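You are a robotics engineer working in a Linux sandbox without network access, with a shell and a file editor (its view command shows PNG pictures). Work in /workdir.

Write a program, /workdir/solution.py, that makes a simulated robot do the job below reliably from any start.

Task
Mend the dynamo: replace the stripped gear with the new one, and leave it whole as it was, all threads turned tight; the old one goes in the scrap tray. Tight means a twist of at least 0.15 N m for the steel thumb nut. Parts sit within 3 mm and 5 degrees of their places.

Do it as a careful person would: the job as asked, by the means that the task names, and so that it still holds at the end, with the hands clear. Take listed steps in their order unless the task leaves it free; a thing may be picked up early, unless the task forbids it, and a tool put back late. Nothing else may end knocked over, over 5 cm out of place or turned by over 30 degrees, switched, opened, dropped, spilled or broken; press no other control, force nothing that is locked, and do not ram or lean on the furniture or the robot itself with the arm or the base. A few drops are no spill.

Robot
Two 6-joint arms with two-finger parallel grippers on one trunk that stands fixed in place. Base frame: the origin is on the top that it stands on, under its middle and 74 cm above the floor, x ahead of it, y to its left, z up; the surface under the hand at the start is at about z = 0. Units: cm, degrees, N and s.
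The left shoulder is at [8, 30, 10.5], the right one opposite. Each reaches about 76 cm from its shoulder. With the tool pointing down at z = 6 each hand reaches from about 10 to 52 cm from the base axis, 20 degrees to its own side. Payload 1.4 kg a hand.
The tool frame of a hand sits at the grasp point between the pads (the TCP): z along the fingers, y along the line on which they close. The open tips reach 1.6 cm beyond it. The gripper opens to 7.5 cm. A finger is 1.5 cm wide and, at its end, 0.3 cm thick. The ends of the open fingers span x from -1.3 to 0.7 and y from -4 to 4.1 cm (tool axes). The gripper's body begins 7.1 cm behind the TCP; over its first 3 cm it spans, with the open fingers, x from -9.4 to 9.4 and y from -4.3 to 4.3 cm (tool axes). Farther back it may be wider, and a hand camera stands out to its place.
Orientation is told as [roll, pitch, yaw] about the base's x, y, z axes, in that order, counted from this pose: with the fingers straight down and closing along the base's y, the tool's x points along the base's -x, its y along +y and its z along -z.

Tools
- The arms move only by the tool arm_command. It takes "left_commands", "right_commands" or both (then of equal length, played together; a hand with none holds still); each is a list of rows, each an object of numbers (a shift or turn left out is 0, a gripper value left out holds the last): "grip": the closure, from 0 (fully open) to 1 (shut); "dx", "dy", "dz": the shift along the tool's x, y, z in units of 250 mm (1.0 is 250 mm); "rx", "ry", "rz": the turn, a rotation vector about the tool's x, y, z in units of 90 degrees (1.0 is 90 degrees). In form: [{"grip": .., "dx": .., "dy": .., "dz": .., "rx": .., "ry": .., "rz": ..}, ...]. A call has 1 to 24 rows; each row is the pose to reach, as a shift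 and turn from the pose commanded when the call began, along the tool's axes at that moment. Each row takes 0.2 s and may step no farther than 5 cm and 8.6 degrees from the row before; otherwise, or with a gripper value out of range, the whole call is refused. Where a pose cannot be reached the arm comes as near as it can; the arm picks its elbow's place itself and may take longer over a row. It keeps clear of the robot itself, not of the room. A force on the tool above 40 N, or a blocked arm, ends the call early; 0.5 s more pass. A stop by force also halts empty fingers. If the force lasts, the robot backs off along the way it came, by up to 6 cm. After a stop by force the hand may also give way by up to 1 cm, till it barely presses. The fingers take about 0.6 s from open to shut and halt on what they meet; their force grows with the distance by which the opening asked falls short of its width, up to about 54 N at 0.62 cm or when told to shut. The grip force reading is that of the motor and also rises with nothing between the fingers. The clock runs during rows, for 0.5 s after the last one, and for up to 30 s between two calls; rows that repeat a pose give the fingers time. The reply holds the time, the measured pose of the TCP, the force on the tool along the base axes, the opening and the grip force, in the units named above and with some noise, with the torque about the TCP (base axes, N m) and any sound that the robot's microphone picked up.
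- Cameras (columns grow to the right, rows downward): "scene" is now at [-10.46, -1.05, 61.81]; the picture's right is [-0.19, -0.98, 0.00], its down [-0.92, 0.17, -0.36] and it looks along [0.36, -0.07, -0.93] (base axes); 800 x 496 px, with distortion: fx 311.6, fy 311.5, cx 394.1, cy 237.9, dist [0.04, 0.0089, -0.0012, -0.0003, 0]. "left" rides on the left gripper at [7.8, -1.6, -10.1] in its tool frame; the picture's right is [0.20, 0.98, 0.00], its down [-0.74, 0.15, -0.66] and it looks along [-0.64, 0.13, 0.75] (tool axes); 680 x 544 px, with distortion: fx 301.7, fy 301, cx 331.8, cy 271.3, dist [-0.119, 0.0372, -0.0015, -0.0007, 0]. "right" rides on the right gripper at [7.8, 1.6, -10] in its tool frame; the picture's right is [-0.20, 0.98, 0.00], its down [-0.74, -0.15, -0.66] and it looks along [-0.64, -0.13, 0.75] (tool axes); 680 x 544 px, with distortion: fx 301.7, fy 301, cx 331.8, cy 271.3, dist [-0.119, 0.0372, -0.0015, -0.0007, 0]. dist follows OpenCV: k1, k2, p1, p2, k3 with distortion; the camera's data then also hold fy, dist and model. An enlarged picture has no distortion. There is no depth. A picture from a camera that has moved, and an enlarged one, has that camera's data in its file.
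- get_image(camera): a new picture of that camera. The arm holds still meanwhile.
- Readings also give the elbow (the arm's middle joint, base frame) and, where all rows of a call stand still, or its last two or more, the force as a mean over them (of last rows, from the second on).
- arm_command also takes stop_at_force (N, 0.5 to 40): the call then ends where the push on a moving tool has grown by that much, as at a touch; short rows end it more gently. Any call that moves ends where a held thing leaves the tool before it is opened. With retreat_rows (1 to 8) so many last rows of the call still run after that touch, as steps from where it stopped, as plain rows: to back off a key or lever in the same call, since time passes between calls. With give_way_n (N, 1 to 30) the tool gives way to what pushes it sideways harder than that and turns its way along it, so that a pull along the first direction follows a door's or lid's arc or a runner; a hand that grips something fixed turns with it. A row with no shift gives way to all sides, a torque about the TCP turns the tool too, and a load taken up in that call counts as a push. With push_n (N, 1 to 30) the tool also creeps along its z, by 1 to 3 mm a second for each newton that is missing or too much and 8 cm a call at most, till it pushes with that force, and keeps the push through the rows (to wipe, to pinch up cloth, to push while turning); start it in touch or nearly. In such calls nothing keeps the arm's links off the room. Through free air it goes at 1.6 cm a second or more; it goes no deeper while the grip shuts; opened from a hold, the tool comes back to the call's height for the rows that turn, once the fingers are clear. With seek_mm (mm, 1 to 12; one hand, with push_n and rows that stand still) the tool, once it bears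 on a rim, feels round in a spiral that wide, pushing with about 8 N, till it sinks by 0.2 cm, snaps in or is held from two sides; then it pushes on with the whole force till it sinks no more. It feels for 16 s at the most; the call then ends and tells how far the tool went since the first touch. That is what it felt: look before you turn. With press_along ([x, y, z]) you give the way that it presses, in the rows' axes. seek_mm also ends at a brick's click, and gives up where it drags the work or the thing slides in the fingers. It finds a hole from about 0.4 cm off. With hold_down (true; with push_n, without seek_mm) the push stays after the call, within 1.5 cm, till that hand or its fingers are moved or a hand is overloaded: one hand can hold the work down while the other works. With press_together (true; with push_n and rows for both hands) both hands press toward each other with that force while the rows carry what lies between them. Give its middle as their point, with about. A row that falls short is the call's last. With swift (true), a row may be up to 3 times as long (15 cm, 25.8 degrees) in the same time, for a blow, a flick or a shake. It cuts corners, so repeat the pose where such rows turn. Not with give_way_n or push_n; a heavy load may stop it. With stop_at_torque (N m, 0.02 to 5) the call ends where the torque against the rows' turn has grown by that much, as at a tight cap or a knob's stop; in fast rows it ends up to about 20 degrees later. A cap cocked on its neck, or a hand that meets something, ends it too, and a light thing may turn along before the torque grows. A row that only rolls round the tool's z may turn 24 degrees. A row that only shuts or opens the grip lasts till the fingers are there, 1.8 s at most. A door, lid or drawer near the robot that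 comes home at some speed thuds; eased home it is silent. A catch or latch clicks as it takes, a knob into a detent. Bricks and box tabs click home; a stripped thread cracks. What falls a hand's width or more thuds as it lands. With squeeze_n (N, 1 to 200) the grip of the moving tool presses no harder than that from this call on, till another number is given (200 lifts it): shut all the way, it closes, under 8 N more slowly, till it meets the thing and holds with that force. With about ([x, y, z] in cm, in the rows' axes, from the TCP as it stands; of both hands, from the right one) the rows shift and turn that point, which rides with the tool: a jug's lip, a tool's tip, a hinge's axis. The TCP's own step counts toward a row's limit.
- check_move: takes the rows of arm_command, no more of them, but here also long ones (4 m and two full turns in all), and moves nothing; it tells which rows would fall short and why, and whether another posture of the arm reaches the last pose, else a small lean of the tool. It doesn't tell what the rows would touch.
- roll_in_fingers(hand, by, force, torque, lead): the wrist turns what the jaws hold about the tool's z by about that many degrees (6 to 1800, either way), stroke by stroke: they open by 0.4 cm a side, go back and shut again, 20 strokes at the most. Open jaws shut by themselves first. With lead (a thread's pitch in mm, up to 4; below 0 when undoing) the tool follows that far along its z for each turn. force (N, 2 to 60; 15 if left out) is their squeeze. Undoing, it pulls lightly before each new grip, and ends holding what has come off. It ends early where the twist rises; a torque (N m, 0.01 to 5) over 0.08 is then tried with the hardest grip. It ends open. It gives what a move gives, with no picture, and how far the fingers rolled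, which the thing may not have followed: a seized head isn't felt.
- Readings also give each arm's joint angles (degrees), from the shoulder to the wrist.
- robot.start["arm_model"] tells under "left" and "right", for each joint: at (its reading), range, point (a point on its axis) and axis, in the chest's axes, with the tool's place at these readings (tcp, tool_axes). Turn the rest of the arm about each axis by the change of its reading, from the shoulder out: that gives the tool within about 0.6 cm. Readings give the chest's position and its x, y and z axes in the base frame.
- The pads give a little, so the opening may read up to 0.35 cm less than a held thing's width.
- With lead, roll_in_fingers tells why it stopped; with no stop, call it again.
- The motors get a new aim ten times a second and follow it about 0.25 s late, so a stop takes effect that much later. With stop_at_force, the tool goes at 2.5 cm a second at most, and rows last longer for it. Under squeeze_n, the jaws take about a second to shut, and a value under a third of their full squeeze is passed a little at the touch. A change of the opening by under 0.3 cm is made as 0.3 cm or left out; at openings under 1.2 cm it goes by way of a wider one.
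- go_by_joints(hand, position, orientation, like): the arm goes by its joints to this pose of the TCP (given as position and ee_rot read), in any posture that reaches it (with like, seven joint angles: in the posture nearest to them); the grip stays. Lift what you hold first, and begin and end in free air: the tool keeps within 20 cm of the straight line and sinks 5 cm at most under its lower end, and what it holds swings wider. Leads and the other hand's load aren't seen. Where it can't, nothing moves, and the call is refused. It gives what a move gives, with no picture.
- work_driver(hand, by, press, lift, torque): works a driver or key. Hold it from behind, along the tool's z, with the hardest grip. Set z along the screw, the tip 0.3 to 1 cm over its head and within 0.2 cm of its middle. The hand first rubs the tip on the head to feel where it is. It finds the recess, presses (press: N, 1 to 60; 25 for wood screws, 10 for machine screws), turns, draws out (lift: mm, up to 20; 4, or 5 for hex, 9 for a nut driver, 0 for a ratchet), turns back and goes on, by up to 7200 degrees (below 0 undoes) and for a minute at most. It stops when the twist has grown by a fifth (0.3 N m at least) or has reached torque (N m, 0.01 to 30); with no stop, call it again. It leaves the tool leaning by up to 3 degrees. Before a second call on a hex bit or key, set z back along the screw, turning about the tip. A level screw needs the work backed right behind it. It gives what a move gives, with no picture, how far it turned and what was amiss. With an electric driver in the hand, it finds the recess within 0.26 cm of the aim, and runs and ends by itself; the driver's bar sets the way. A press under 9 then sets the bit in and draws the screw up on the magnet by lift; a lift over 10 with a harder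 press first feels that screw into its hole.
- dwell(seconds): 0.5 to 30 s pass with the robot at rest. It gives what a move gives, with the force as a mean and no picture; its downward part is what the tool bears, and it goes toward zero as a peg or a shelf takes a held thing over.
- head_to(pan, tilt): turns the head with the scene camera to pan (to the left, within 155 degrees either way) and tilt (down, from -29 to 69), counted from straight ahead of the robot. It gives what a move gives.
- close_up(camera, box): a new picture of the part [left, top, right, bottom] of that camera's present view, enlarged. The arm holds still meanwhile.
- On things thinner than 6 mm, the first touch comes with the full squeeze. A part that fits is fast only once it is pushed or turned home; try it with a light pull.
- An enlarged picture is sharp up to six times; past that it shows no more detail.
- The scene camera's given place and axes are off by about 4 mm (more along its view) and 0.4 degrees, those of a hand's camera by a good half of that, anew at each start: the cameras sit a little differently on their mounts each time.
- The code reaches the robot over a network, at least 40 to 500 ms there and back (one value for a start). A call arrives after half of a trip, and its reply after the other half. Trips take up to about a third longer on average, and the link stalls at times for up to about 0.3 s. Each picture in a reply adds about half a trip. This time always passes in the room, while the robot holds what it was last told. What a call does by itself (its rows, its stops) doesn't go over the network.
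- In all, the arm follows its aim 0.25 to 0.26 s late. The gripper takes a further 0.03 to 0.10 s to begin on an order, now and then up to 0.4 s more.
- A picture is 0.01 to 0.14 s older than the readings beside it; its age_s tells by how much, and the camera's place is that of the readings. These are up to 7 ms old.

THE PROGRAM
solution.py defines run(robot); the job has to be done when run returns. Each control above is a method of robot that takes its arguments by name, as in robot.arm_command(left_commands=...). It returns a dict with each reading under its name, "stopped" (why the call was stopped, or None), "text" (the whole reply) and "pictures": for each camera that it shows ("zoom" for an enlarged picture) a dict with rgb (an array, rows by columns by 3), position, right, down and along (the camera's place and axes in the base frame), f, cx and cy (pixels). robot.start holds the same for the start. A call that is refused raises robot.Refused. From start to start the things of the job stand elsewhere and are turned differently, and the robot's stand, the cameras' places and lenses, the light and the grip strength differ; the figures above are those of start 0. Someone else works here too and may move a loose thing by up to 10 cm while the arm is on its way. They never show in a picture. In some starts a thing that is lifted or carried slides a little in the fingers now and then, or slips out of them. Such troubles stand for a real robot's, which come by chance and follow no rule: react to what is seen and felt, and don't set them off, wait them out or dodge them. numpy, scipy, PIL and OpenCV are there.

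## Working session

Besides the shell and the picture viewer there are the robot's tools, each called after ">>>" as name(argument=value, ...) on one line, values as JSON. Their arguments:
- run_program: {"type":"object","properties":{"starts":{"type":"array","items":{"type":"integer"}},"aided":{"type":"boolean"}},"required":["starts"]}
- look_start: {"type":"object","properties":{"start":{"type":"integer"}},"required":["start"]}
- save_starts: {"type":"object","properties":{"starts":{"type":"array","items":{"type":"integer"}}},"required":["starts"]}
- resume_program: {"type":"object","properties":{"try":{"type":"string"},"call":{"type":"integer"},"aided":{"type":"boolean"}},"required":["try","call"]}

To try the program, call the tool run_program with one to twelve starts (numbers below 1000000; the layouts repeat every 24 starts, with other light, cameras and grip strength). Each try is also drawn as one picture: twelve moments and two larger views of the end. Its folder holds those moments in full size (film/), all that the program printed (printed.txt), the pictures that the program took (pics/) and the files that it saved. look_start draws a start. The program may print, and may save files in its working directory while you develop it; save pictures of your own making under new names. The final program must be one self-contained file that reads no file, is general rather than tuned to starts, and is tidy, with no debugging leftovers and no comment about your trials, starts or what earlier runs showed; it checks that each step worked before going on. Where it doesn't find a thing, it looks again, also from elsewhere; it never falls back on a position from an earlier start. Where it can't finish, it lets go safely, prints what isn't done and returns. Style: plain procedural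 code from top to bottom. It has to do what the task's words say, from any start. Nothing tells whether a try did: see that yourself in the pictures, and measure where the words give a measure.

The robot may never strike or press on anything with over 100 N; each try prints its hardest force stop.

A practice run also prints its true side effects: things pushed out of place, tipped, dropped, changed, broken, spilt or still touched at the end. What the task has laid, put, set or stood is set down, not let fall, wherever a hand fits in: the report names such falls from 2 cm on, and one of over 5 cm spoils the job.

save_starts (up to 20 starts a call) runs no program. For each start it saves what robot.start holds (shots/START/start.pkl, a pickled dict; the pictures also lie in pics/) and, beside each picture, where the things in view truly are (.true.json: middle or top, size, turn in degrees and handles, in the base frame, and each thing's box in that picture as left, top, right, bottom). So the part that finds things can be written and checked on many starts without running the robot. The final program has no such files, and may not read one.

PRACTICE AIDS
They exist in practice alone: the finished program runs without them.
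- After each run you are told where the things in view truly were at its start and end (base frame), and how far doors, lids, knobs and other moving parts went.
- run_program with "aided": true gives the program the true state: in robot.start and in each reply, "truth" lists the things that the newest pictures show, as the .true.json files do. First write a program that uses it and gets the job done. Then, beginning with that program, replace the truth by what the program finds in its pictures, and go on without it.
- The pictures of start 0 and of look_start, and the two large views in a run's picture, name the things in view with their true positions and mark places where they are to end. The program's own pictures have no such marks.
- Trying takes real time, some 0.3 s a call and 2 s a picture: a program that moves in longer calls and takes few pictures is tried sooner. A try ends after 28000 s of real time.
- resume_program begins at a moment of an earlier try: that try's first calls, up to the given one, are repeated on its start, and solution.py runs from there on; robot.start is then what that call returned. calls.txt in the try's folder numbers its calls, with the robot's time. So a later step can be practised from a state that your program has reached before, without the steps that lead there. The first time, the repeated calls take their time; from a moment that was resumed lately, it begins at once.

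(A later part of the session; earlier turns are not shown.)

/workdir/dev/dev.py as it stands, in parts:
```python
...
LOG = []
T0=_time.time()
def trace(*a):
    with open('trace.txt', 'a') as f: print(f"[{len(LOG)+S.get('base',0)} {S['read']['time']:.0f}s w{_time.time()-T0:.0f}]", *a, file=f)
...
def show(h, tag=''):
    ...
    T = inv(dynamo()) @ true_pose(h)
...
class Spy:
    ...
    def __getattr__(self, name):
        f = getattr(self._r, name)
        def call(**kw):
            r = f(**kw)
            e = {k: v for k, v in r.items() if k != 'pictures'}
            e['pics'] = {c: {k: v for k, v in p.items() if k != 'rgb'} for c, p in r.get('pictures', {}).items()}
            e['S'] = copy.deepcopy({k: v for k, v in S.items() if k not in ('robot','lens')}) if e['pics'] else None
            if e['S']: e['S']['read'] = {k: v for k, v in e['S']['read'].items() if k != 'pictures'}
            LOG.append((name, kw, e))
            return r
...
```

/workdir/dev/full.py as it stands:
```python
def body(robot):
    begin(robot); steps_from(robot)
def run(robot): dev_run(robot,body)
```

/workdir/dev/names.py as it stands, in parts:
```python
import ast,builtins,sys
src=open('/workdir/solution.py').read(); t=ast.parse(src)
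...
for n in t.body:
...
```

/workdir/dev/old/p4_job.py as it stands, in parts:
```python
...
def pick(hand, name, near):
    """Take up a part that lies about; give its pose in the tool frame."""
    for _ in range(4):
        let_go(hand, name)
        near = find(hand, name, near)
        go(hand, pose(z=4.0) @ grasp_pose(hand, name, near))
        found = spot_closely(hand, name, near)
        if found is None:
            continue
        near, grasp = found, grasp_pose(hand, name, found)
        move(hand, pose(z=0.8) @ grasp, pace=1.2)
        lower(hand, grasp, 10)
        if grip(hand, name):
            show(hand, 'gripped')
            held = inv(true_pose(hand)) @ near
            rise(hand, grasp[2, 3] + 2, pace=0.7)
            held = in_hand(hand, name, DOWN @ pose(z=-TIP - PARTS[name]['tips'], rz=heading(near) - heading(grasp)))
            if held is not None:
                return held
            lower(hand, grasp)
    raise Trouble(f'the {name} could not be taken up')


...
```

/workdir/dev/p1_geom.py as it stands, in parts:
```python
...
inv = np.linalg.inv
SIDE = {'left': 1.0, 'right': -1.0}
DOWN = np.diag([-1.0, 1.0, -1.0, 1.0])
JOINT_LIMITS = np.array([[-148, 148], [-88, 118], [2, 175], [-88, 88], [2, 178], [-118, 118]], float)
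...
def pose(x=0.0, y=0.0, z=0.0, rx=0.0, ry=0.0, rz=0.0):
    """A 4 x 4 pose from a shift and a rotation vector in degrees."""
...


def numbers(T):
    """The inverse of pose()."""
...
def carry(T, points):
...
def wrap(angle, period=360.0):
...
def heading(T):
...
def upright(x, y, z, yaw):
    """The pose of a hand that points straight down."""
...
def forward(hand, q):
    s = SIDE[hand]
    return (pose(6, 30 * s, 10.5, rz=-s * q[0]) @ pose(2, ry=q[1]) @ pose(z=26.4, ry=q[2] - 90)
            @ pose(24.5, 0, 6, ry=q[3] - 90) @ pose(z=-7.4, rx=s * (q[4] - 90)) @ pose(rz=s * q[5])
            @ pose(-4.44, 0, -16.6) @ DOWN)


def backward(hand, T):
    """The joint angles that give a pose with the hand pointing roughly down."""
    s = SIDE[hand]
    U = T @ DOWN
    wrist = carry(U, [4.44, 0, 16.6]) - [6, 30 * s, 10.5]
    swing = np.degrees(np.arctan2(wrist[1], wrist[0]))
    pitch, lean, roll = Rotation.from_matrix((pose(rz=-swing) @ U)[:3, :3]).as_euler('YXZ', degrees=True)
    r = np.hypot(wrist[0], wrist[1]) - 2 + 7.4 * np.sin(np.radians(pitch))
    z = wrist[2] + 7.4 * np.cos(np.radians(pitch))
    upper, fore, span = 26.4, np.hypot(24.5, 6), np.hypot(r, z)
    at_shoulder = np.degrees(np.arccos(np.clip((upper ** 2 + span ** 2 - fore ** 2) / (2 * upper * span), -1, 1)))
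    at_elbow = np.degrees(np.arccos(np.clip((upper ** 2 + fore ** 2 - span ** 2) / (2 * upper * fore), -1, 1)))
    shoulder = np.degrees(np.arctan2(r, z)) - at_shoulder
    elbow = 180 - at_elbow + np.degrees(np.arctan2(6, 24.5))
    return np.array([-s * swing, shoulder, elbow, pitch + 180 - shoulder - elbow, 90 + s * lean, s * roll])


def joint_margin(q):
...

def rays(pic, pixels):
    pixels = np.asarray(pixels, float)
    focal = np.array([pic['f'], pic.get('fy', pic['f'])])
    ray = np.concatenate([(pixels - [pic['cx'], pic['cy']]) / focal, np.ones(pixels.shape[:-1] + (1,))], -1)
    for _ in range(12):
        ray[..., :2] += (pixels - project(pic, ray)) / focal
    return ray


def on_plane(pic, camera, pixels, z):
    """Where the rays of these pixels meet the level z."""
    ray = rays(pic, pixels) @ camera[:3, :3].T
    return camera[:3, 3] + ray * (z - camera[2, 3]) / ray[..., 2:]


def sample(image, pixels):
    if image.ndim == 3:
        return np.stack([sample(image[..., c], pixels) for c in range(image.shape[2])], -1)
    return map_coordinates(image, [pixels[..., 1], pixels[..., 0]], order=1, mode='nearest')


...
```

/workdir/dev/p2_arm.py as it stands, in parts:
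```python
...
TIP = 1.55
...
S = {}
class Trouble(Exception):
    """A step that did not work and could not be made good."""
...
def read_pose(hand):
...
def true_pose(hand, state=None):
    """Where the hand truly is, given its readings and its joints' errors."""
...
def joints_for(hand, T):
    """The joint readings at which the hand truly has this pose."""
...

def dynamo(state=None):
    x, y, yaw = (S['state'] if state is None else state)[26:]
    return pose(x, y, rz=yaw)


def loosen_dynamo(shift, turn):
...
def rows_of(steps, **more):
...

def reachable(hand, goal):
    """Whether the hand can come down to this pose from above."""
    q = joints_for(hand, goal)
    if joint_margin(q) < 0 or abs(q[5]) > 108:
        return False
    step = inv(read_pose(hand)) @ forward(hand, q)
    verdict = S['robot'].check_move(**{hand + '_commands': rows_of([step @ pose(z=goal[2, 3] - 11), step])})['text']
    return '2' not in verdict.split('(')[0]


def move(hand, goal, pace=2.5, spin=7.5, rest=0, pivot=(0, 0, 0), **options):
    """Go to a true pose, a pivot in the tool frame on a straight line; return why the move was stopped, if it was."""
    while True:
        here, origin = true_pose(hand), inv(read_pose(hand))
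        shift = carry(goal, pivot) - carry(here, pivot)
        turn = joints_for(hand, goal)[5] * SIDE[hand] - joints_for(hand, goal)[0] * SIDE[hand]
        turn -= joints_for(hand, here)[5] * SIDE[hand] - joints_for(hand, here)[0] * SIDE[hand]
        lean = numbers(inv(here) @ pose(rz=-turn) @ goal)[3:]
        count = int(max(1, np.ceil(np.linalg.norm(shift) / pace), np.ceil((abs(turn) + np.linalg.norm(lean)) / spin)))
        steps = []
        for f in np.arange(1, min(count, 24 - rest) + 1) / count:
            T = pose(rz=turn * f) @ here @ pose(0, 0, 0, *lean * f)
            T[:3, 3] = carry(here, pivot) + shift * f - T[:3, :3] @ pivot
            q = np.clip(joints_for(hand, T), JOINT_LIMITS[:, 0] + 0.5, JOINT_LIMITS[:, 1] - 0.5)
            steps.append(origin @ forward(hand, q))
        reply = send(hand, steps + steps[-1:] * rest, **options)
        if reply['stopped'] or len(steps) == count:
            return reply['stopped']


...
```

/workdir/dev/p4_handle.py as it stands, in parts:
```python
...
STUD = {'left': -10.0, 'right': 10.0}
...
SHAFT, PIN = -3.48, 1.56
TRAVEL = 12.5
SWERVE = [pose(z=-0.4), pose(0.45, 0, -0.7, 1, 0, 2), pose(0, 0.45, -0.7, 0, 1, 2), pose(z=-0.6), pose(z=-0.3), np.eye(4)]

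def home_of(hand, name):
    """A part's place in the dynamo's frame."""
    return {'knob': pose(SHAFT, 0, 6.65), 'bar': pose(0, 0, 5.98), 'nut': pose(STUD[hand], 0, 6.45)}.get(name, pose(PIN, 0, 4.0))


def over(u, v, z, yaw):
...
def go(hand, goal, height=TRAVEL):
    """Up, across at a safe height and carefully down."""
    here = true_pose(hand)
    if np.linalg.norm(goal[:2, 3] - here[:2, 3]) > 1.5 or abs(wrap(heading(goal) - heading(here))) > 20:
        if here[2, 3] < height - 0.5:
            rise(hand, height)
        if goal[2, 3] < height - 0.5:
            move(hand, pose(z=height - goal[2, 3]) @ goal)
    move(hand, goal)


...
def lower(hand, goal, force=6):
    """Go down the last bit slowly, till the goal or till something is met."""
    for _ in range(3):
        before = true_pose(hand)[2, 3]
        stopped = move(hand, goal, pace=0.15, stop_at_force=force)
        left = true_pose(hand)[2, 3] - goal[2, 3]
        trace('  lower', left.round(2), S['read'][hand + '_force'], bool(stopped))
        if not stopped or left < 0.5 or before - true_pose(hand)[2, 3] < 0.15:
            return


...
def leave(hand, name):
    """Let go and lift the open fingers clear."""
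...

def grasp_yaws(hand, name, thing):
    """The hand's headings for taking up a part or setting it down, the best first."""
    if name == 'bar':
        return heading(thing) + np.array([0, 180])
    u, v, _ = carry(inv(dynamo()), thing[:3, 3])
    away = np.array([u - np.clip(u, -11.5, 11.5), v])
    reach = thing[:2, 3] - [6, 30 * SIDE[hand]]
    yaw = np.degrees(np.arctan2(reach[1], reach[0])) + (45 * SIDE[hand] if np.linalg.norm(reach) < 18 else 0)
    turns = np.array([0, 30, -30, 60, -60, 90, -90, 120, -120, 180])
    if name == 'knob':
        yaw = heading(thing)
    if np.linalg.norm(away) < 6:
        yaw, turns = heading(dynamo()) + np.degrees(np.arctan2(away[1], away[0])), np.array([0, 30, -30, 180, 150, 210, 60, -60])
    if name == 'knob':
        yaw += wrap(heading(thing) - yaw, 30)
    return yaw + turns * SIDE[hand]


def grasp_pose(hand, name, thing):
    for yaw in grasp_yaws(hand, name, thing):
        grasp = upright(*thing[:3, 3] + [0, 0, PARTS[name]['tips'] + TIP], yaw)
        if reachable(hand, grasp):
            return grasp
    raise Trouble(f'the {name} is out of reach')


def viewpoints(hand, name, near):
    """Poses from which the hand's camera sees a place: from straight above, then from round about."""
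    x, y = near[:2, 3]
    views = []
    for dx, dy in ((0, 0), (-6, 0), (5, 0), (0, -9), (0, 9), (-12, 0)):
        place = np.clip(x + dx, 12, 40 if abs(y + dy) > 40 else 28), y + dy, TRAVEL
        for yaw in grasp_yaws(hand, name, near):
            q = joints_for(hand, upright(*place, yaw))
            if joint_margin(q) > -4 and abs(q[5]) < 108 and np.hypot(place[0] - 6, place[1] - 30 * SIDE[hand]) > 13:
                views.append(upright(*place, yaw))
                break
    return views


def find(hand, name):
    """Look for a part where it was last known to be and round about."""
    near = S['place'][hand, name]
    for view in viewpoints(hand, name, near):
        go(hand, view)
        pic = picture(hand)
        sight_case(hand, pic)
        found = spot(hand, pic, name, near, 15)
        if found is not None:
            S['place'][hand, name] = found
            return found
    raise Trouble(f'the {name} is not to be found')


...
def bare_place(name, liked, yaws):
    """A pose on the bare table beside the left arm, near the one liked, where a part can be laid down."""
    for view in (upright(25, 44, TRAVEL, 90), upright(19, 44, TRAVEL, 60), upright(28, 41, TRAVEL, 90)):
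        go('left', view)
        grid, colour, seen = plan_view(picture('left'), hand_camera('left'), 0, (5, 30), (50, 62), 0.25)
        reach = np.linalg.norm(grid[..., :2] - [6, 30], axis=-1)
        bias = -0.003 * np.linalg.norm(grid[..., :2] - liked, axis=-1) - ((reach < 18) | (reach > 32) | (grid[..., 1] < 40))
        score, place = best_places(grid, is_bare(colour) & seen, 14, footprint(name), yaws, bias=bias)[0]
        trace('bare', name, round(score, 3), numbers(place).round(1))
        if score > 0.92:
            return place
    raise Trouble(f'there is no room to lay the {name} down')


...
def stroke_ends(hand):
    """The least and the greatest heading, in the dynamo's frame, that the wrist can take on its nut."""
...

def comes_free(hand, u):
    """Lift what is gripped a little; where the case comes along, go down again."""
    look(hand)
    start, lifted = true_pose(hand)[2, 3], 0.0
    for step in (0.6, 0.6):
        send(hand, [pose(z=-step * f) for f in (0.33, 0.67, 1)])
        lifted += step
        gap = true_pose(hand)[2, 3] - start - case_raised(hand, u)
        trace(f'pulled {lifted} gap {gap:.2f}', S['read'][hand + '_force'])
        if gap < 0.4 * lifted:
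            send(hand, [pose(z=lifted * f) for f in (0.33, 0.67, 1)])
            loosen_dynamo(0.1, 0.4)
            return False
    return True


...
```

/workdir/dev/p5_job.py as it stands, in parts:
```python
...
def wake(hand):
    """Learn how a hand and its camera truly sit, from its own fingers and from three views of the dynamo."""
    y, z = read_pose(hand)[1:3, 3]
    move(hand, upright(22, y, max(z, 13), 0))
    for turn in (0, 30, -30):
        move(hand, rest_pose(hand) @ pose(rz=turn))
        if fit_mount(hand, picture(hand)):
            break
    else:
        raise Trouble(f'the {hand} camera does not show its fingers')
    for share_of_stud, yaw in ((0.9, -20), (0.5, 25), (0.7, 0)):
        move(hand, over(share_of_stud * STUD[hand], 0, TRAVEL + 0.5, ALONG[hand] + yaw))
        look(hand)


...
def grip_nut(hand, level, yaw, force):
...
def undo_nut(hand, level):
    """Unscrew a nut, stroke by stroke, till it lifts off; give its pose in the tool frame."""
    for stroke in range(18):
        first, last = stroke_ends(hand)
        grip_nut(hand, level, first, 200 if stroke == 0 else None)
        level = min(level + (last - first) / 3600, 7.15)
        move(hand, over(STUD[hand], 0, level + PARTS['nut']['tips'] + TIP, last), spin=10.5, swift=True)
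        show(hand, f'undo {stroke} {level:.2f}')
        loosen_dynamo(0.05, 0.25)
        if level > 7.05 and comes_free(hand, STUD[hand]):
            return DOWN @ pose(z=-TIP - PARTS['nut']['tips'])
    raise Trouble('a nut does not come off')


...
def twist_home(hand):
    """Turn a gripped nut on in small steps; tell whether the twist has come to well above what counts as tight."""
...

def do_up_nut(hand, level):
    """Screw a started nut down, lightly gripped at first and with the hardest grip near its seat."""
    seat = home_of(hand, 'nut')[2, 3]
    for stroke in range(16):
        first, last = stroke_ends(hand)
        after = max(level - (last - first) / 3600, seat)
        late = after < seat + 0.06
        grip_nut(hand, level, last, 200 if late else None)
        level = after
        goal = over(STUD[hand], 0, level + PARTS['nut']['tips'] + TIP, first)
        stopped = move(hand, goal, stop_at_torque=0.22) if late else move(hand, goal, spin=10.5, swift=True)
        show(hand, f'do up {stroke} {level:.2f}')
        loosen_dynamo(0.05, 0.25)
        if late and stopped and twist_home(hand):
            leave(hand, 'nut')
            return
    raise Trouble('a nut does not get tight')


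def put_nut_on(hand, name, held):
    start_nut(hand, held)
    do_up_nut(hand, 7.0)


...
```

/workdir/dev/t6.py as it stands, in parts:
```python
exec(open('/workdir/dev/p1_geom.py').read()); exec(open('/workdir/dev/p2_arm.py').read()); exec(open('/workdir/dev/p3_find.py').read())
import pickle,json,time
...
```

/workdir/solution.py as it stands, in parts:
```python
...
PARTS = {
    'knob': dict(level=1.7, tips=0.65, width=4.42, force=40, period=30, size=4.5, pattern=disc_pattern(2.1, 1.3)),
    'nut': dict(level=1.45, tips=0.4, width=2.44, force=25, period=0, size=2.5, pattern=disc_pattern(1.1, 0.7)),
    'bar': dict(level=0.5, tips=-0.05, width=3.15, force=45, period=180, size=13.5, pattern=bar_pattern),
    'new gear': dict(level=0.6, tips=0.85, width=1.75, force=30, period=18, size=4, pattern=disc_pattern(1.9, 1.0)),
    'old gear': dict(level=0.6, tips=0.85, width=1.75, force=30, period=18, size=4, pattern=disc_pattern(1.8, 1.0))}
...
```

```bash
cd /workdir/runs; for s in 3 6 7 8 10 12 13; do echo "#### $s"; cat 025_start$s/printed.txt; grep -E "ODD|RESPOT|SCENE|wiggled|twists|on axis|pulled 0.6|threaded|closely" 025_start$s/trace.txt | grep -v "heard: pop\|heard: snap" | cut -c1-230 | awk '/on axis|pulled|threaded|closely|twists/ {printf "%s | ", substr($0, index($0,"] ")+2, 62); next} {print "\n" $0}' | sed 's/  */ /g'; echo; done | head -c 20000; rm -rf 025_start2/pics/*_9[0-9][0-9]_* ; du -sh /workdir/runs; df -h /workdir | tail -1
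```

```text
#### 3
ALL DONE

[0 0s w1] SCENE [ 17.716 8.498 -103.602]
pulled 0.6 gap 0.46 [1.5, -0.3, -0.6] | pulled 0.6 gap 0.42 [-0.5, -0.8, -1.7] | closely new gear 0.82 [18.76 31.53 0.14 1.31 1.43 1.11] | threaded new gear [ 1.54 -0.01 4.12 0.12 -0.19 -45.36] | on axis new gear 0.63 [-0.02 0.04 0.11 -0.07 -0.29 -8.28] | closely bar 1.0 [27.88 43.26 -0.37 0.09 1.74 15.4 ] | threaded bar [-0.03 -0.04 6.06 -0.06 0.21 -0.03] [0.0, 0.1, | on axis bar 0.94 [-0.02 -0.04 0.1 0.1 0.14 -0.04] | closely nut 0.9 [ 22.37 17.38 3.68 0.11 0.51 -10.43] | pulled 0.6 gap 0.04 [-0.6, -1.4, -9.5] | twists [0.23, 0.27, 0.35, 0.49, 0.46] | on axis nut 0.88 [-0.05 0.02 0.04 -0.02 -0.28 1.52] | closely nut 0.89 [18.17 -0.35 3.83 0.25 0.33 15.9 ] | pulled 0.6 gap 0.01 [-1.1, -4.0, -7.9] | twists [0.18, 0.25, 0.29, 0.35, 0.31, 0.39, 0.44, 0.54] | on axis nut 0.91 [ 0.06 -0.05 0.03 0.16 0.32 3.12] | closely knob 0.67 [20.03 49.23 0.03 1.09 -0.08 0.5 ] | threaded knob [-3.49 0.01 6.87 0.17 -0.22 0.19] [0.2, -0.2 | on axis knob 0.68 [-0.03 0.05 -0. -0.19 -0.38 0.47] | 
#### 6
ALL DONE

[0 0s w1] SCENE [ 21.037 9.812 -82.995]
pulled 0.6 gap 0.52 [-0.2, 0.9, -1.9] | pulled 0.6 gap 0.78 [-1.9, -4.9, -2.4] | closely new gear 0.81 [20.87 31.6 0.39 1.29 0.21 1.44] | threaded new gear [ 1.56 -0.01 4.1 0.25 -0.13 -44.82] | on axis new gear 0.68 [ 0.03 -0. 0.15 0.2 -0.33 -8.77] | closely bar 0.99 [27.71 44.4 -0.07 0.25 0.61 15.12] | threaded bar [-0.04 -0. 6.02 -0.21 -0.02 0.1 ] [-1.7, 1.2, | on axis bar 0.96 [-0.08 -0.01 0.03 0.09 0.07 0.12] | closely nut 0.84 [22.71 19.76 3.8 0.25 0.13 10.29] | pulled 0.6 gap 0.04 [0.1, -0.7, -8.9] | twists [0.24, 0.29, 0.3, 0.35, 0.39, 0.44, 0.52] | on axis nut 0.86 [-0.01 0.01 0.06 -0.07 0.04 -0.05] | closely nut 0.87 [25.61 2.3 3.83 0.29 0.27 5.19] | pulled 0.6 gap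 -0.01 [-2.5, -1.3, -6.6] | twists [0.15, 0.19, 0.19, 0.13, 0.19, 0.18, 0.16, 0.26, 0.21, | on axis nut 0.82 [ 0.05 -0.01 0.1 -0. 0.18 0.29] | closely knob 0.69 [15.21 45.11 0.04 0.01 -0.13 0.11] | threaded knob [-3.47 -0. 6.9 0.36 0.28 0.33] [0.7, -1.0 | on axis knob 0.71 [-0.02 0.01 -0.01 -0.07 -0.23 -0.07] | 
#### 7
ALL DONE

[0 0s w1] SCENE [ 18.399 6.662 -83.071]
pulled 0.6 gap 0.46 [-1.3, -2.2, -2.4] | pulled 0.6 gap 0.51 [-0.5, -2.6, -1.3] | closely new gear 0.82 [21.08 31.62 0.31 1.6 0.34 0.18] | threaded new gear [ 1.55 -0. 4.12 0.41 -0.59 -45.13] | on axis new gear 0.71 [-0.02 0.01 0.1 0.13 -0.64 -9.01] | closely bar 1.0 [27.64 44.1 -0.09 0.27 0.63 15.36] | threaded bar [-0.02 -0.05 6.05 -0.02 0.12 -0.04] [-1.3, 2.9, | on axis bar 0.96 [-0.01 -0.04 0.08 0.07 0.09 0. ] | closely nut 0.84 [20.73 16.82 3.63 0.1 0.26 8.07] | pulled 0.6 gap 0.05 [-0.8, -0.1, -7.5] | twists [0.2, 0.29, 0.31, 0.42, 0.42, 0.46] | on axis nut 0.91 [-0.08 0.04 0.04 -0.09 -0.28 3.55] | closely nut 0.93 [23.25 -0.98 3.85 0.06 0.26 7.85] | pulled 0.6 gap -0.01 [-0.8, -0.9, -8.1] | twists [0.16, 0.27, 0.3, 0.29, 0.35, 0.4, 0.44] | on axis nut 0.79 [ 0.01 0.02 0. -0.1 -0.04 0.07] | closely knob 0.7 [16.15 45.24 0.09 0.76 -0.3 -0.6 ] | threaded knob [-3.49 -0.01 6.87 0.05 -0.27 -0.03] [0.5, -0.3 | on axis knob 0.69 [ 0.01 0.01 0.02 -0.04 -0.25 0.58] | 
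#### 8
ALL DONE

[0 0s w1] SCENE [ 15.938 10.092 -97.848]
pulled 0.6 gap 0.38 [-0.3, 1.9, -1.7] | pulled 0.6 gap 0.41 [-0.7, -2.2, -2.0] | closely new gear 0.8 [21.05 30.92 0.42 1.29 0.19 -0.53] | threaded new gear [ 1.57 0. 4.09 0.04 -0.28 -45.58] | on axis new gear 0.71 [ 0.02 -0.02 0.1 0.23 -0.64 -9.37] | closely bar 1.0 [27.76 44. -0.04 0.1 0.19 14.84] | threaded bar [-0. -0.06 6.01 0.01 0.17 -0.02] [-0.1, 0.6, | on axis bar 0.92 [ 0. -0.06 0.02 0.11 0.16 0.01] | closely nut 0.72 [19.41 18.65 3.79 0.05 0.13 -4.37] | pulled 0.6 gap 0.05 [-0.9, 1.9, -8.2] | twists [0.21, 0.25, 0.32, 0.47, 0.42] | on axis nut 0.88 [-0.09 -0.01 -0.01 0.24 -0.45 4.32] | closely nut 0.94 [17.99 0.98 3.76 0.15 0.06 24.67] | pulled 0.6 gap 0.02 [-1.0, -2.5, -7.5] | twists [0.21, 0.25, 0.35, 0.33, 0.4, 0.42, 0.42, 0.5] | on axis nut 0.88 [ 0.11 -0.02 -0.1 0.07 0.59 1.11] | closely knob 0.7 [15.03 45.32 -0.06 0.15 -0.92 -0.99] | threaded knob [-3.48 -0.09 6.83 0.33 -0.05 0.41] [0.9, -0.7 | on axis knob 0.67 [-0.02 0. -0.01 -0.07 -0.32 0.13] | 
#### 10
ALL DONE

[0 0s w0] SCENE [ 15.085 5.638 -71.53 ]
pulled 0.6 gap 0.51 [1.7, 0.3, -1.5] | pulled 0.6 gap 0.48 [0.0, 0.8, -2.6] | closely new gear 0.83 [18.77 30.93 0.14 1.09 0.53 1.19] | threaded new gear [ 1.54 0.01 4.11 -0.03 0.02 -45.19] | on axis new gear 0.66 [ 0.01 0.05 0.11 0.02 -0.31 -8.27] | closely bar 1.0 [27.73 44.87 -0.35 -0.08 1.09 30.33] | threaded bar [0.01 0.03 6.02 0.05 0. 0.02] [-0.2, 2.0, -1.1] | on axis bar 0.96 [ 0.03 0.02 0.09 -0.06 0.02 0.02] | closely nut 0.9 [14.82 14.71 3.8 0.01 0.3 17.94] | pulled 0.6 gap 0.03 [2.5, 0.0, -10.5] | twists [0.18, 0.26, 0.33, 0.32, 0.37, 0.41, 0.43, 0.51] | on axis nut 0.9 [-0.07 -0. -0.01 0.13 -0.4 1.81] | closely nut 0.87 [20.23 -2.42 3.84 0.09 0.47 18.32] | pulled 0.6 gap 0.00 [0.6, 1.9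, -6.1] | twists [0.17, 0.23, 0.25, 0.33, 0.44, 0.38, 0.47] | on axis nut 0.85 [ 0.04 0.06 0. -0.23 0.18 -1.15] | closely knob 0.7 [20.62 48.59 -0.19 0.96 0.07 -0.48] | threaded knob [-3.47 -0.01 6.87 0.47 -0.57 -0.21] [-0.3, 0.6 | on axis knob 0.72 [-0.02 0.03 -0. -0.12 -0.19 -0.1 ] | 
#### 12
ALL DONE

[0 0s w0] SCENE [ 19.246 9.299 -78.732]
pulled 0.6 gap 0.50 [2.9, 0.1, 0.8] | pulled 0.6 gap 0.32 [-0.2, -1.6, -2.0] | closely new gear 0.81 [22.36 30.76 0.36 0.93 0.11 -0.72] | threaded new gear [ 1.57 0.03 4.1 -0.04 -0.23 -45.69] | on axis new gear 0.68 [ 0. 0.04 0.11 0.01 -0.39 -9.49] | closely bar 1.0 [27.71 44.05 -0.1 0.29 0.77 15.07] | threaded bar [-0.17 -0.01 7.16 -0.05 0.01 -0.31] [0.7, -1.5, | threaded bar [ 0.01 -0.01 6.03 0.12 0.07 -0.28] [-0.1, -1.0 | on axis bar 0.96 [-0.01 -0.01 0.04 0.05 0.08 -0.21] | closely nut 0.79 [21.63 18.07 3.78 0.02 0.3 12.14] | pulled 0.6 gap -0.01 [-0.2, 1.9, -8.3] | twists [0.24, 0.35, 0.42, 0.47] | on axis nut 0.85 [-0.06 0.08 0.03 -0.24 -0.25 2.8 ] | closely nut 0.95 [24.91 0.66 3.82 0.11 0.31 11.18] | pulled 0.6 gap -0.01 [-3.4, -2.2, -6.9] | twists [0.25, 0.29, 0.26, 0.33, 0.36, 0.43, 0.48] | on axis nut 0.78 [ 0.05 0.09 0.02 -0.4 0.2 -0.53] | closely knob 0.71 [15.87 45.09 0.02 0.32 -0.28 2.47] | threaded knob [-3.4 0.05 6.9 0.02 -0.34 0.17] [-1.4, 0.0 | on axis knob 0.72 [ 0. 0.04 0.01 -0.18 -0.26 -0.04] | 
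#### 13
ALL DONE

[0 0s w0] SCENE [ 21.581 6.051 -81.514]
pulled 0.6 gap 0.53 [-0.7, -0.7, -0.4] | pulled 0.6 gap 0.36 [-0.6, -0.3, -0.5] | closely new gear 0.81 [20.57 31.68 0.37 1.98 0.15 -0.4 ] | threaded new gear [ 1.55 -0. 4.1 0.2 -0.15 -45.41] | on axis new gear 0.61 [ 0.02 0.01 0.09 0.08 -0.19 -9.55] | closely bar 1.0 [27.74 44.14 -0.07 0.52 0.83 15.53] | threaded bar [ 0.12 -0.04 6.04 0.2 0.08 -0.12] [-1.6, 2.8, | on axis bar 0.93 [ 0.03 -0.03 0.06 0.04 0.11 -0.04] | closely nut 0.86 [22.04 15.82 3.8 0.14 -0.01 10.94] | pulled 0.6 gap 0.03 [-1.4, -0.1, -8.9] | twists [0.2, 0.27, 0.37, 0.4, 0.44] | on axis nut 0.83 [-0.06 0.06 0.01 -0.22 -0.23 2.01] | closely nut 0.92 [25.05 -1.89 3.83 0.18 0.5 6.38] | pulled 0.6 gap 0.01 [0.4, 0.2, -7.6] | twists [0.17, 0.21, 0.27, 0.34, 0.34, 0.49, 0.48] | on axis nut 0.82 [ 0.04 0.05 0.02 -0.2 0.2 -0.8 ] | closely knob 0.69 [15.85 45.4 0.11 0.6 -0.09 -2.2 ] | threaded knob [-3.43 -0.05 6.83 0.28 0.02 0.46] [-0.1, -0. | on axis knob 0.73 [-0.02 0. 0.01 0.04 -0.37 0.29] | 
2.0G	/workdir/runs
/dev/vda        252G  3.5G   78G   5% /
```

```bash
cd /workdir/runs; python3 - <<'E'
import re,glob,numpy as np
for d in sorted(glob.glob('02[45]_start*')):
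    prev=None; out=[]
    for l in open(d+'/trace.txt').readlines()[:420]:
        m=re.search(r'\] in hand (\D+) [\d.]+ [\d.]+ \[(.*)\]',l)
        if 'grip ' in l: prev=None
        if m:
            v=np.array(m[2].split(),float)
            if prev is not None and (np.abs(v-prev)[:3].max()>0.07 or np.abs(v-prev)[3:].max()>1.5): out.append((m[1],(v-prev).round(2).tolist()))
            if prev is None and (np.abs(v[:3]).max()>0.3 or np.abs(v[3:5]).max()>2.5): out.append(('first',m[1],v.tolist()))
            prev=v
        if 'bare knob' in l: out.append(l.split('bare')[1].strip()[:26])
        if 'spot knob' in l: out.append(l.split('] [')[-1][:12])
    print(d,out)
E
grep -v "^left\|^every" 017_start0/printed.txt | head -56 | awk '$2==1.5||$2==5.8' | head -36
```

```text
024_start1 ['knob 0.99 [15.8 45.2  0.  ', '15.44 45.53 ']
024_start14 ['knob 0.991 [11.2 47.2  0. ', '10.55 47.03 ', ('first', 'knob', [-0.22, 0.08, 0.49, 0.06, -1.61, -60.69])]
024_start4 ['knob 0.99 [15.8 45.2  0.  ', '15.46 45.27 ']
024_start9 ['knob 0.99 [15.8 45.2  0.  ', '15.58 44.97 ']
025_start0 ['knob 0.994 [12.2 47.   0. ']
025_start10 ['knob 0.98 [20.8 48.2  0.  ', '20.47 48.58 ']
025_start11 ['knob 0.994 [12.2 47.   0. ']
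025_start12 ['knob 0.99 [15.8 45.2  0.  ', '15.82 44.95 ']
025_start13 ['knob 0.992 [15.2 45.5  0. ', '15.82 45.42 ']
025_start15 ['knob 0.99 [11.2 47.2  0.  ']
025_start2 ['knob 0.992 [15.2 45.5  0. ', '15.04 45.7  ', ' 5.72 49.49 ']
025_start3 ['knob 0.981 [20.2 49.2  0. ', '19.87 49.19 ']
025_start5 ['knob 0.991 [11.2 47.2  0. ']
025_start6 ['knob 0.99 [15.8 45.2  0.  ', '15.19 45.01 ']
025_start7 ['knob 0.99 [15.8 45.2  0.  ', '16.01 45.19 ']
025_start8 ['knob 0.992 [15.2 45.5  0. ', ('first', 'nut', [-0.31, -0.03, 0.26, 0.03, -0.1, 29.87]), '14.99 45.3  ']
0 1.5 9 BBBBBBBBBBBBBBB
0 1.5 11 JBBBBBBBB..BBBB
0 1.5 13 BBB..BBBB....BB
0 1.5 15 .....BBB.......
0 1.5 17 ...............
0 1.5 19 ...............
0 5.8 9 BBBBBBBBB.BBBBB
0 5.8 11 JBBB.BBBB..BBBB
0 5.8 13 B....BBB......B
0 5.8 15 ......B........
0 5.8 17 ...............
0 5.8 19 ...............
50 1.5 9 BBBBBBBBBBBBBBB
50 1.5 11 JBBBBBBBBBBBBBJ
50 1.5 13 BBB..BBBB.BBBBB
50 1.5 15 .....BBB.....BB
50 1.5 17 ...............
50 1.5 19 ...............
50 5.8 9 BBBBBBBBBBBBBBB
50 5.8 11 JBBBBBBBBBBBBBJ
50 5.8 13 B....BBB......B
50 5.8 15 ......B........
50 5.8 17 ...............
50 5.8 19 ...............
-50 1.5 9 BBBBBBBBBBBBBBB
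-50 1.5 11 JBBBBBBBB..BBBJ
-50 1.5 13 BBBBBBBBB....BB
-50 1.5 15 BB...BBB.......
-50 1.5 17 ...............
-50 1.5 19 ...............
-50 5.8 9 BBBBBBBBB.BBBBB
-50 5.8 11 JBBBBBBBB..BBBJ
-50 5.8 13 BBBB.BBB.....BB
-50 5.8 15 ......B........
-50 5.8 17 ...............
-50 5.8 19 ...............
```

```bash
cd /workdir/dev; python3 - <<'E'
s=open('p2_arm.py').read()
s=s.replace('''    while True:
        here, origin = true_pose(hand), inv(read_pose(hand))''','''    for _ in range(4):
        here, origin = true_pose(hand), inv(read_pose(hand))''')
s=s.replace('''        turn = joints_for(hand, goal)[5] * SIDE[hand] - joints_for(hand, goal)[0] * SIDE[hand]
        turn -= joints_for(hand, here)[5] * SIDE[hand] - joints_for(hand, here)[0] * SIDE[hand]
''','''        turn = winding(hand, goal) - winding(hand, here)
''')
s=s.replace('''        if reply['stopped'] or len(steps) == count:
            return reply['stopped']
''','''        if reply['stopped'] or 'out of reach' in reply['text']:
            return False
        if len(steps) == count:
            return True
    return False
''')
s=s.replace('''on a straight line; return why the move was stopped, if it was."""''','''on a straight line; tell whether the move ran to its end."""''')
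s=s.replace('''def dynamo(state=None):''','''def winding(hand, T):
    """A pose's heading as the joints make it up, which does not wrap round."""
    q = joints_for(hand, T)
    return SIDE[hand] * (q[5] - q[0])


def dynamo(state=None):''')
a=s.index('def reachable('); b=s.index('def move(')
s=s[:a]+'''def from_foot(hand, place):
    """The distance and the bearing of a place from an arm's foot."""
    x, y = place[:2] - FOOT[hand]
    return np.hypot(x, y), np.degrees(np.arctan2(y, x))


def way_round(hand, start, goal):
    """Poses on an arc about the arm's foot, where the straight way would pass too near to it."""
    (r0, a0), (r1, a1) = from_foot(hand, start[:3, 3]), from_foot(hand, goal[:3, 3])
    nearest = min(from_foot(hand, place)[0] for place in np.linspace(start[:3, 3], goal[:3, 3], 21))
    if nearest > min(15.5, r0 - 1, r1 - 1):
        return []
    ends = [a0, wrap(heading(start) - a0)], [a1, wrap(heading(goal) - a1)]
    return [pose(*FOOT[hand], rz=bearing) @ upright(18, 0, goal[2, 3], roll)
            for bearing, roll in np.linspace(*ends, int(abs(a1 - a0) // 55) + 3)[1:-1]]


def reachable(hand, goal):
    """Whether the hand can come down to this pose from above."""
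    q = joints_for(hand, goal)
    if joint_margin(q) < 0 or abs(q[5]) > 108:
        return False
    above = pose(z=11 - goal[2, 3]) @ goal
    way = way_round(hand, true_pose(hand), above) + [above, goal]
    rows = rows_of([inv(read_pose(hand)) @ forward(hand, joints_for(hand, T)) for T in way])
    verdict = S['robot'].check_move(**{hand + '_commands': rows})['text']
    return str(len(rows)) not in verdict.split('(')[0]


'''+s[b:]
open('p2_arm.py','w').write(s)

s=open('p1_geom.py').read()
s=s.replace("DOWN = np.diag","FOOT = {'left': (6.0, 30.0), 'right': (6.0, -30.0)}\nDOWN = np.diag")
s=s.replace("pose(6, 30 * s, 10.5, rz=-s * q[0])","pose(*FOOT[hand], 10.5, rz=-s * q[0])").replace("- [6, 30 * s, 10.5]","- [*FOOT[hand], 10.5]")
a=s.index('def on_plane('); b=s.index('def sample(')
s=s[:a]+s[b:]
a=s.index('def rays('); b=s.index('def sample(')
s=s[:a]+s[b:]
open('p1_geom.py','w').write(s)

s=open('p4_handle.py').read()
s=s.replace('''        if goal[2, 3] < height - 0.5:
            move(hand, pose(z=height - goal[2, 3]) @ goal)
    move(hand, goal)
''','''        above = pose(z=max(height - goal[2, 3], 0)) @ goal
        for station in way_round(hand, here, above) + [above] * int(goal[2, 3] < height - 0.5):
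            move(hand, station)
    move(hand, goal)
''')
s=s.replace('''        stopped = move(hand, goal, pace=0.15, stop_at_force=force)
''','''        arrived = move(hand, goal, pace=0.15, stop_at_force=force)
''').replace("bool(stopped))\n        if not stopped or","arrived)\n        if arrived or")
a=s.index('def grasp_yaws('); b=s.index('def grasp_pose(')
s=s[:a]+'''def grasp_yaws(hand, name, thing):
    """The hand's headings for taking up a part or setting it down, the best first."""
    if name == 'bar':
        return heading(thing) + np.array([0, 180])
    u, v, _ = carry(inv(dynamo()), thing[:3, 3])
    away = np.array([u - np.clip(u, -11.5, 11.5), v])
    distance, bearing = from_foot(hand, thing[:3, 3])
    turns = np.array([0, 30, -30, 60, -60, 90, -90, 120, -120, 180, 15, -15])
    if np.linalg.norm(away) < 6:
        yaw = heading(dynamo()) + np.degrees(np.arctan2(away[1], away[0]))
        turns = np.array([0, 30, -30, 180, 150, 210, 60, -60])
    elif name == 'knob':
        yaw = heading(thing)
    else:
        yaw = bearing + (45 * SIDE[hand] if distance < 18 else 0)
    if name == 'knob':
        yaw += wrap(heading(thing) - yaw, 30)
    return yaw + turns * SIDE[hand]


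'''+s[b:]
a=s.index('def viewpoints('); b=s.index('def find(')
s=s[:a]+'''def viewpoints(hand, name, near):
    """Poses from which the hand's camera sees a place: from straight above, then from round about."""
    views = []
    for shift in ((0, 0), (-7, 0), (6, 0), (0, -9), (0, 9), (-7, -9), (-7, 9)):
        x, y = near[:2, 3] + shift
        distance, bearing = from_foot(hand, np.array([np.clip(x, 12 if abs(y) < 18 else 0, 28 if abs(y) < 42 else 40), y]))
        place = carry(pose(*FOOT[hand], rz=bearing), [np.clip(distance, 15, 42), 0, TRAVEL])
        for yaw in [*grasp_yaws(hand, name, near), bearing]:
            q = joints_for(hand, upright(*place, yaw))
            if joint_margin(q) > -6 and abs(q[5]) < 108:
                views.append(upright(*place, yaw))
                break
    return views


'''+s[b:]
s=s.replace("reach = np.linalg.norm(grid[..., :2] - [6, 30], axis=-1)","reach = np.linalg.norm(grid[..., :2] - FOOT['left'], axis=-1)").replace("(reach < 18) |","(reach < 19) |")
s=s.replace('''def comes_free(''','''def turn_nut(hand, level, yaw, **options):
    """Turn the gripped nut to a heading, following its thread; give its new level, and whether the turn ran to its end."""
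    start = winding(hand, true_pose(hand))

    def level_at(T):
        return np.clip(level + PITCH * (winding(hand, T) - start) / 360, NUT_SEAT, NUT_OFF + 0.06)

    height = level_at(over(STUD[hand], 0, 8.6, yaw)) + PARTS['nut']['tips'] + TIP
    arrived = move(hand, over(STUD[hand], 0, height, yaw), **options)
    loosen_dynamo(0.05, 0.25)
    show(hand, f'turned {level_at(true_pose(hand)):.2f}')
    return level_at(true_pose(hand)), arrived


def comes_free(''')
s=s.replace("TRAVEL = 12.5\n","PITCH, NUT_SEAT, NUT_OFF = 0.1, 6.45, 7.09\nTRAVEL = 12.5\n").replace("pose(STUD[hand], 0, 6.45)","pose(STUD[hand], 0, NUT_SEAT)")
open('p4_handle.py','w').write(s)

s=open('p5_job.py').read()
s=s.replace('''        level = min(level + (last - first) / 3600, 7.15)
        move(hand, over(STUD[hand], 0, level + PARTS['nut']['tips'] + TIP, last), spin=10.5, swift=True)
        show(hand, f'undo {stroke} {level:.2f}')
        loosen_dynamo(0.05, 0.25)
        if level > 7.05 and''','''        level, _ = turn_nut(hand, level, last, spin=10.5, swift=True)
        if level > NUT_OFF - 0.04 and''')
a=s.index('def do_up_nut('); b=s.index('def put_nut_on(')
s=s[:a]+'''def do_up_nut(hand, level):
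    """Screw a started nut down, lightly gripped at first and with the hardest grip near its seat."""
    for _ in range(16):
        first, last = stroke_ends(hand)
        if level > NUT_SEAT + 0.125:
            grip_nut(hand, level, last, None)
            level, _ = turn_nut(hand, level, first, spin=10.5, swift=True)
            continue
        grip_nut(hand, level, last, 200)
        level, arrived = turn_nut(hand, level, first, stop_at_torque=0.22)
        if not arrived and twist_home(hand):
            return leave(hand, 'nut')
    raise Trouble('a nut does not get tight')


'''+s[b:]
s=s.replace("do_up_nut(hand, 7.0)","do_up_nut(hand, NUT_OFF - 0.09)")
s=s.replace('''    for share_of_stud, yaw in ((0.9, -20), (0.5, 25), (0.7, 0)):
        move(hand,''','''    for share_of_stud, yaw in ((0.9, -20), (0.5, 25), (0.7, 0)):
        go(hand,''')
open('p5_job.py','w').write(s)

s=open('dev.py').read()
s=s.replace('''        def call(**kw):
''','''        def call(**kw):
            if len(LOG) > 1200 or _time.time() - T0 > 2700: raise RuntimeError('budget')
''')
open('dev.py','w').write(s)
E
./mk.sh full.py; python3 names.py; grep -n "while " ../solution.py; cat > t20.py <<'E'
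exec(open('/workdir/dev/o.py').read())
S['state']=np.zeros(29)
for a,b in (((15.4,10.2,11,-93),(11.2,47.2,11,0)),((5.8,49.3,11,0),(17,8,11.5,-83)),((12.8,46.9,11,89),(16.9,14,11,-180)),((21,30,13,0),(14,18,11,-170)),((25,44,12.5,90),(15,10,11,-93))):
    print(a,b,[ (numbers(T@DOWN)[[0,1,2,5]].round(1).tolist()) for T in way_round('left',upright(*a),upright(*b))])
S['state'][26:]=19,5,-90
for n,p in (('knob',pose(3,47)),('new gear',pose(12,31)),('nut',pose(22,14,3.8)),('bar',pose(28,44,rz=15))):
    print(n,[numbers(T@DOWN)[[0,1,5]].round(0).tolist() for T in viewpoints('left',n,p)])
print([numbers(T@DOWN)[[0,1,5]].round(0).tolist() for T in viewpoints('right','old gear',pose(17,-12))])
E
python3 t20.py
```

```text
undefined DBG 667
unused ['os', 'restore', 'restore_log', 'run', 'truth', 'zoom_at']
1288:    while len(twists) < 14 and abs(backward(hand, read_pose(hand))[5]) < 114:
(15.4, 10.2, 11, -93) (11.2, 47.2, 11, 0) [[21.6, 21.0, 11.0, -69.8], [23.9, 31.3, 11.0, -46.5], [20.0, 41.3, 11.0, -23.2]]
(5.8, 49.3, 11, 0) (17, 8, 11.5, -83) [[17.1, 44.2, 11.5, -20.7], [23.5, 34.2, 11.5, -41.5], [22.3, 22.4, 11.5, -62.2]]
(12.8, 46.9, 11, 89) (16.9, 14, 11, -180) [[20.4, 40.9, 11.0, 21.7], [23.9, 31.9, 11.0, -45.5], [22.3, 22.5, 11.0, -112.8]]
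(21, 30, 13, 0) (14, 18, 11, -170) [[23.0, 24.2, 11.0, -56.7], [20.3, 19.0, 11.0, -113.3]]
(25, 44, 12.5, 90) (15, 10, 11, -93) [[24.0, 30.7, 11.0, 29.0], [21.3, 20.5, 11.0, -32.0]]
knob [[3.0, 47.0, 0.0], [0.0, 47.0, 0.0], [9.0, 47.0, 0.0], [1.0, 44.0, 0.0], [3.0, 56.0, 0.0], [-3.0, 42.0, 30.0], [0.0, 56.0, 0.0]]
new gear [[21.0, 32.0, 54.0], [-5.0, 41.0, 54.0], [21.0, 31.0, 54.0], [15.0, 18.0, 54.0], [14.0, 43.0, 54.0], [4.0, 15.0, 24.0], [5.0, 45.0, 54.0]]
nut [[22.0, 14.0, 0.0], [15.0, 14.0, 0.0], [28.0, 14.0, 0.0], [22.0, 5.0, 0.0], [22.0, 23.0, 0.0], [15.0, 5.0, 0.0], [18.0, 21.0, 0.0]]
bar [[28.0, 44.0, 15.0], [21.0, 44.0, 15.0], [34.0, 44.0, 15.0], [28.0, 35.0, 15.0], [28.0, 53.0, 15.0], [21.0, 35.0, 15.0], [21.0, 53.0, 15.0]]
[[17.0, -12.0, 70.0], [12.0, -12.0, 70.0], [23.0, -12.0, 70.0], [18.0, -21.0, -80.0], [17.0, -3.0, 70.0], [12.0, -16.0, 70.0], [12.0, -3.0, 70.0]]
```

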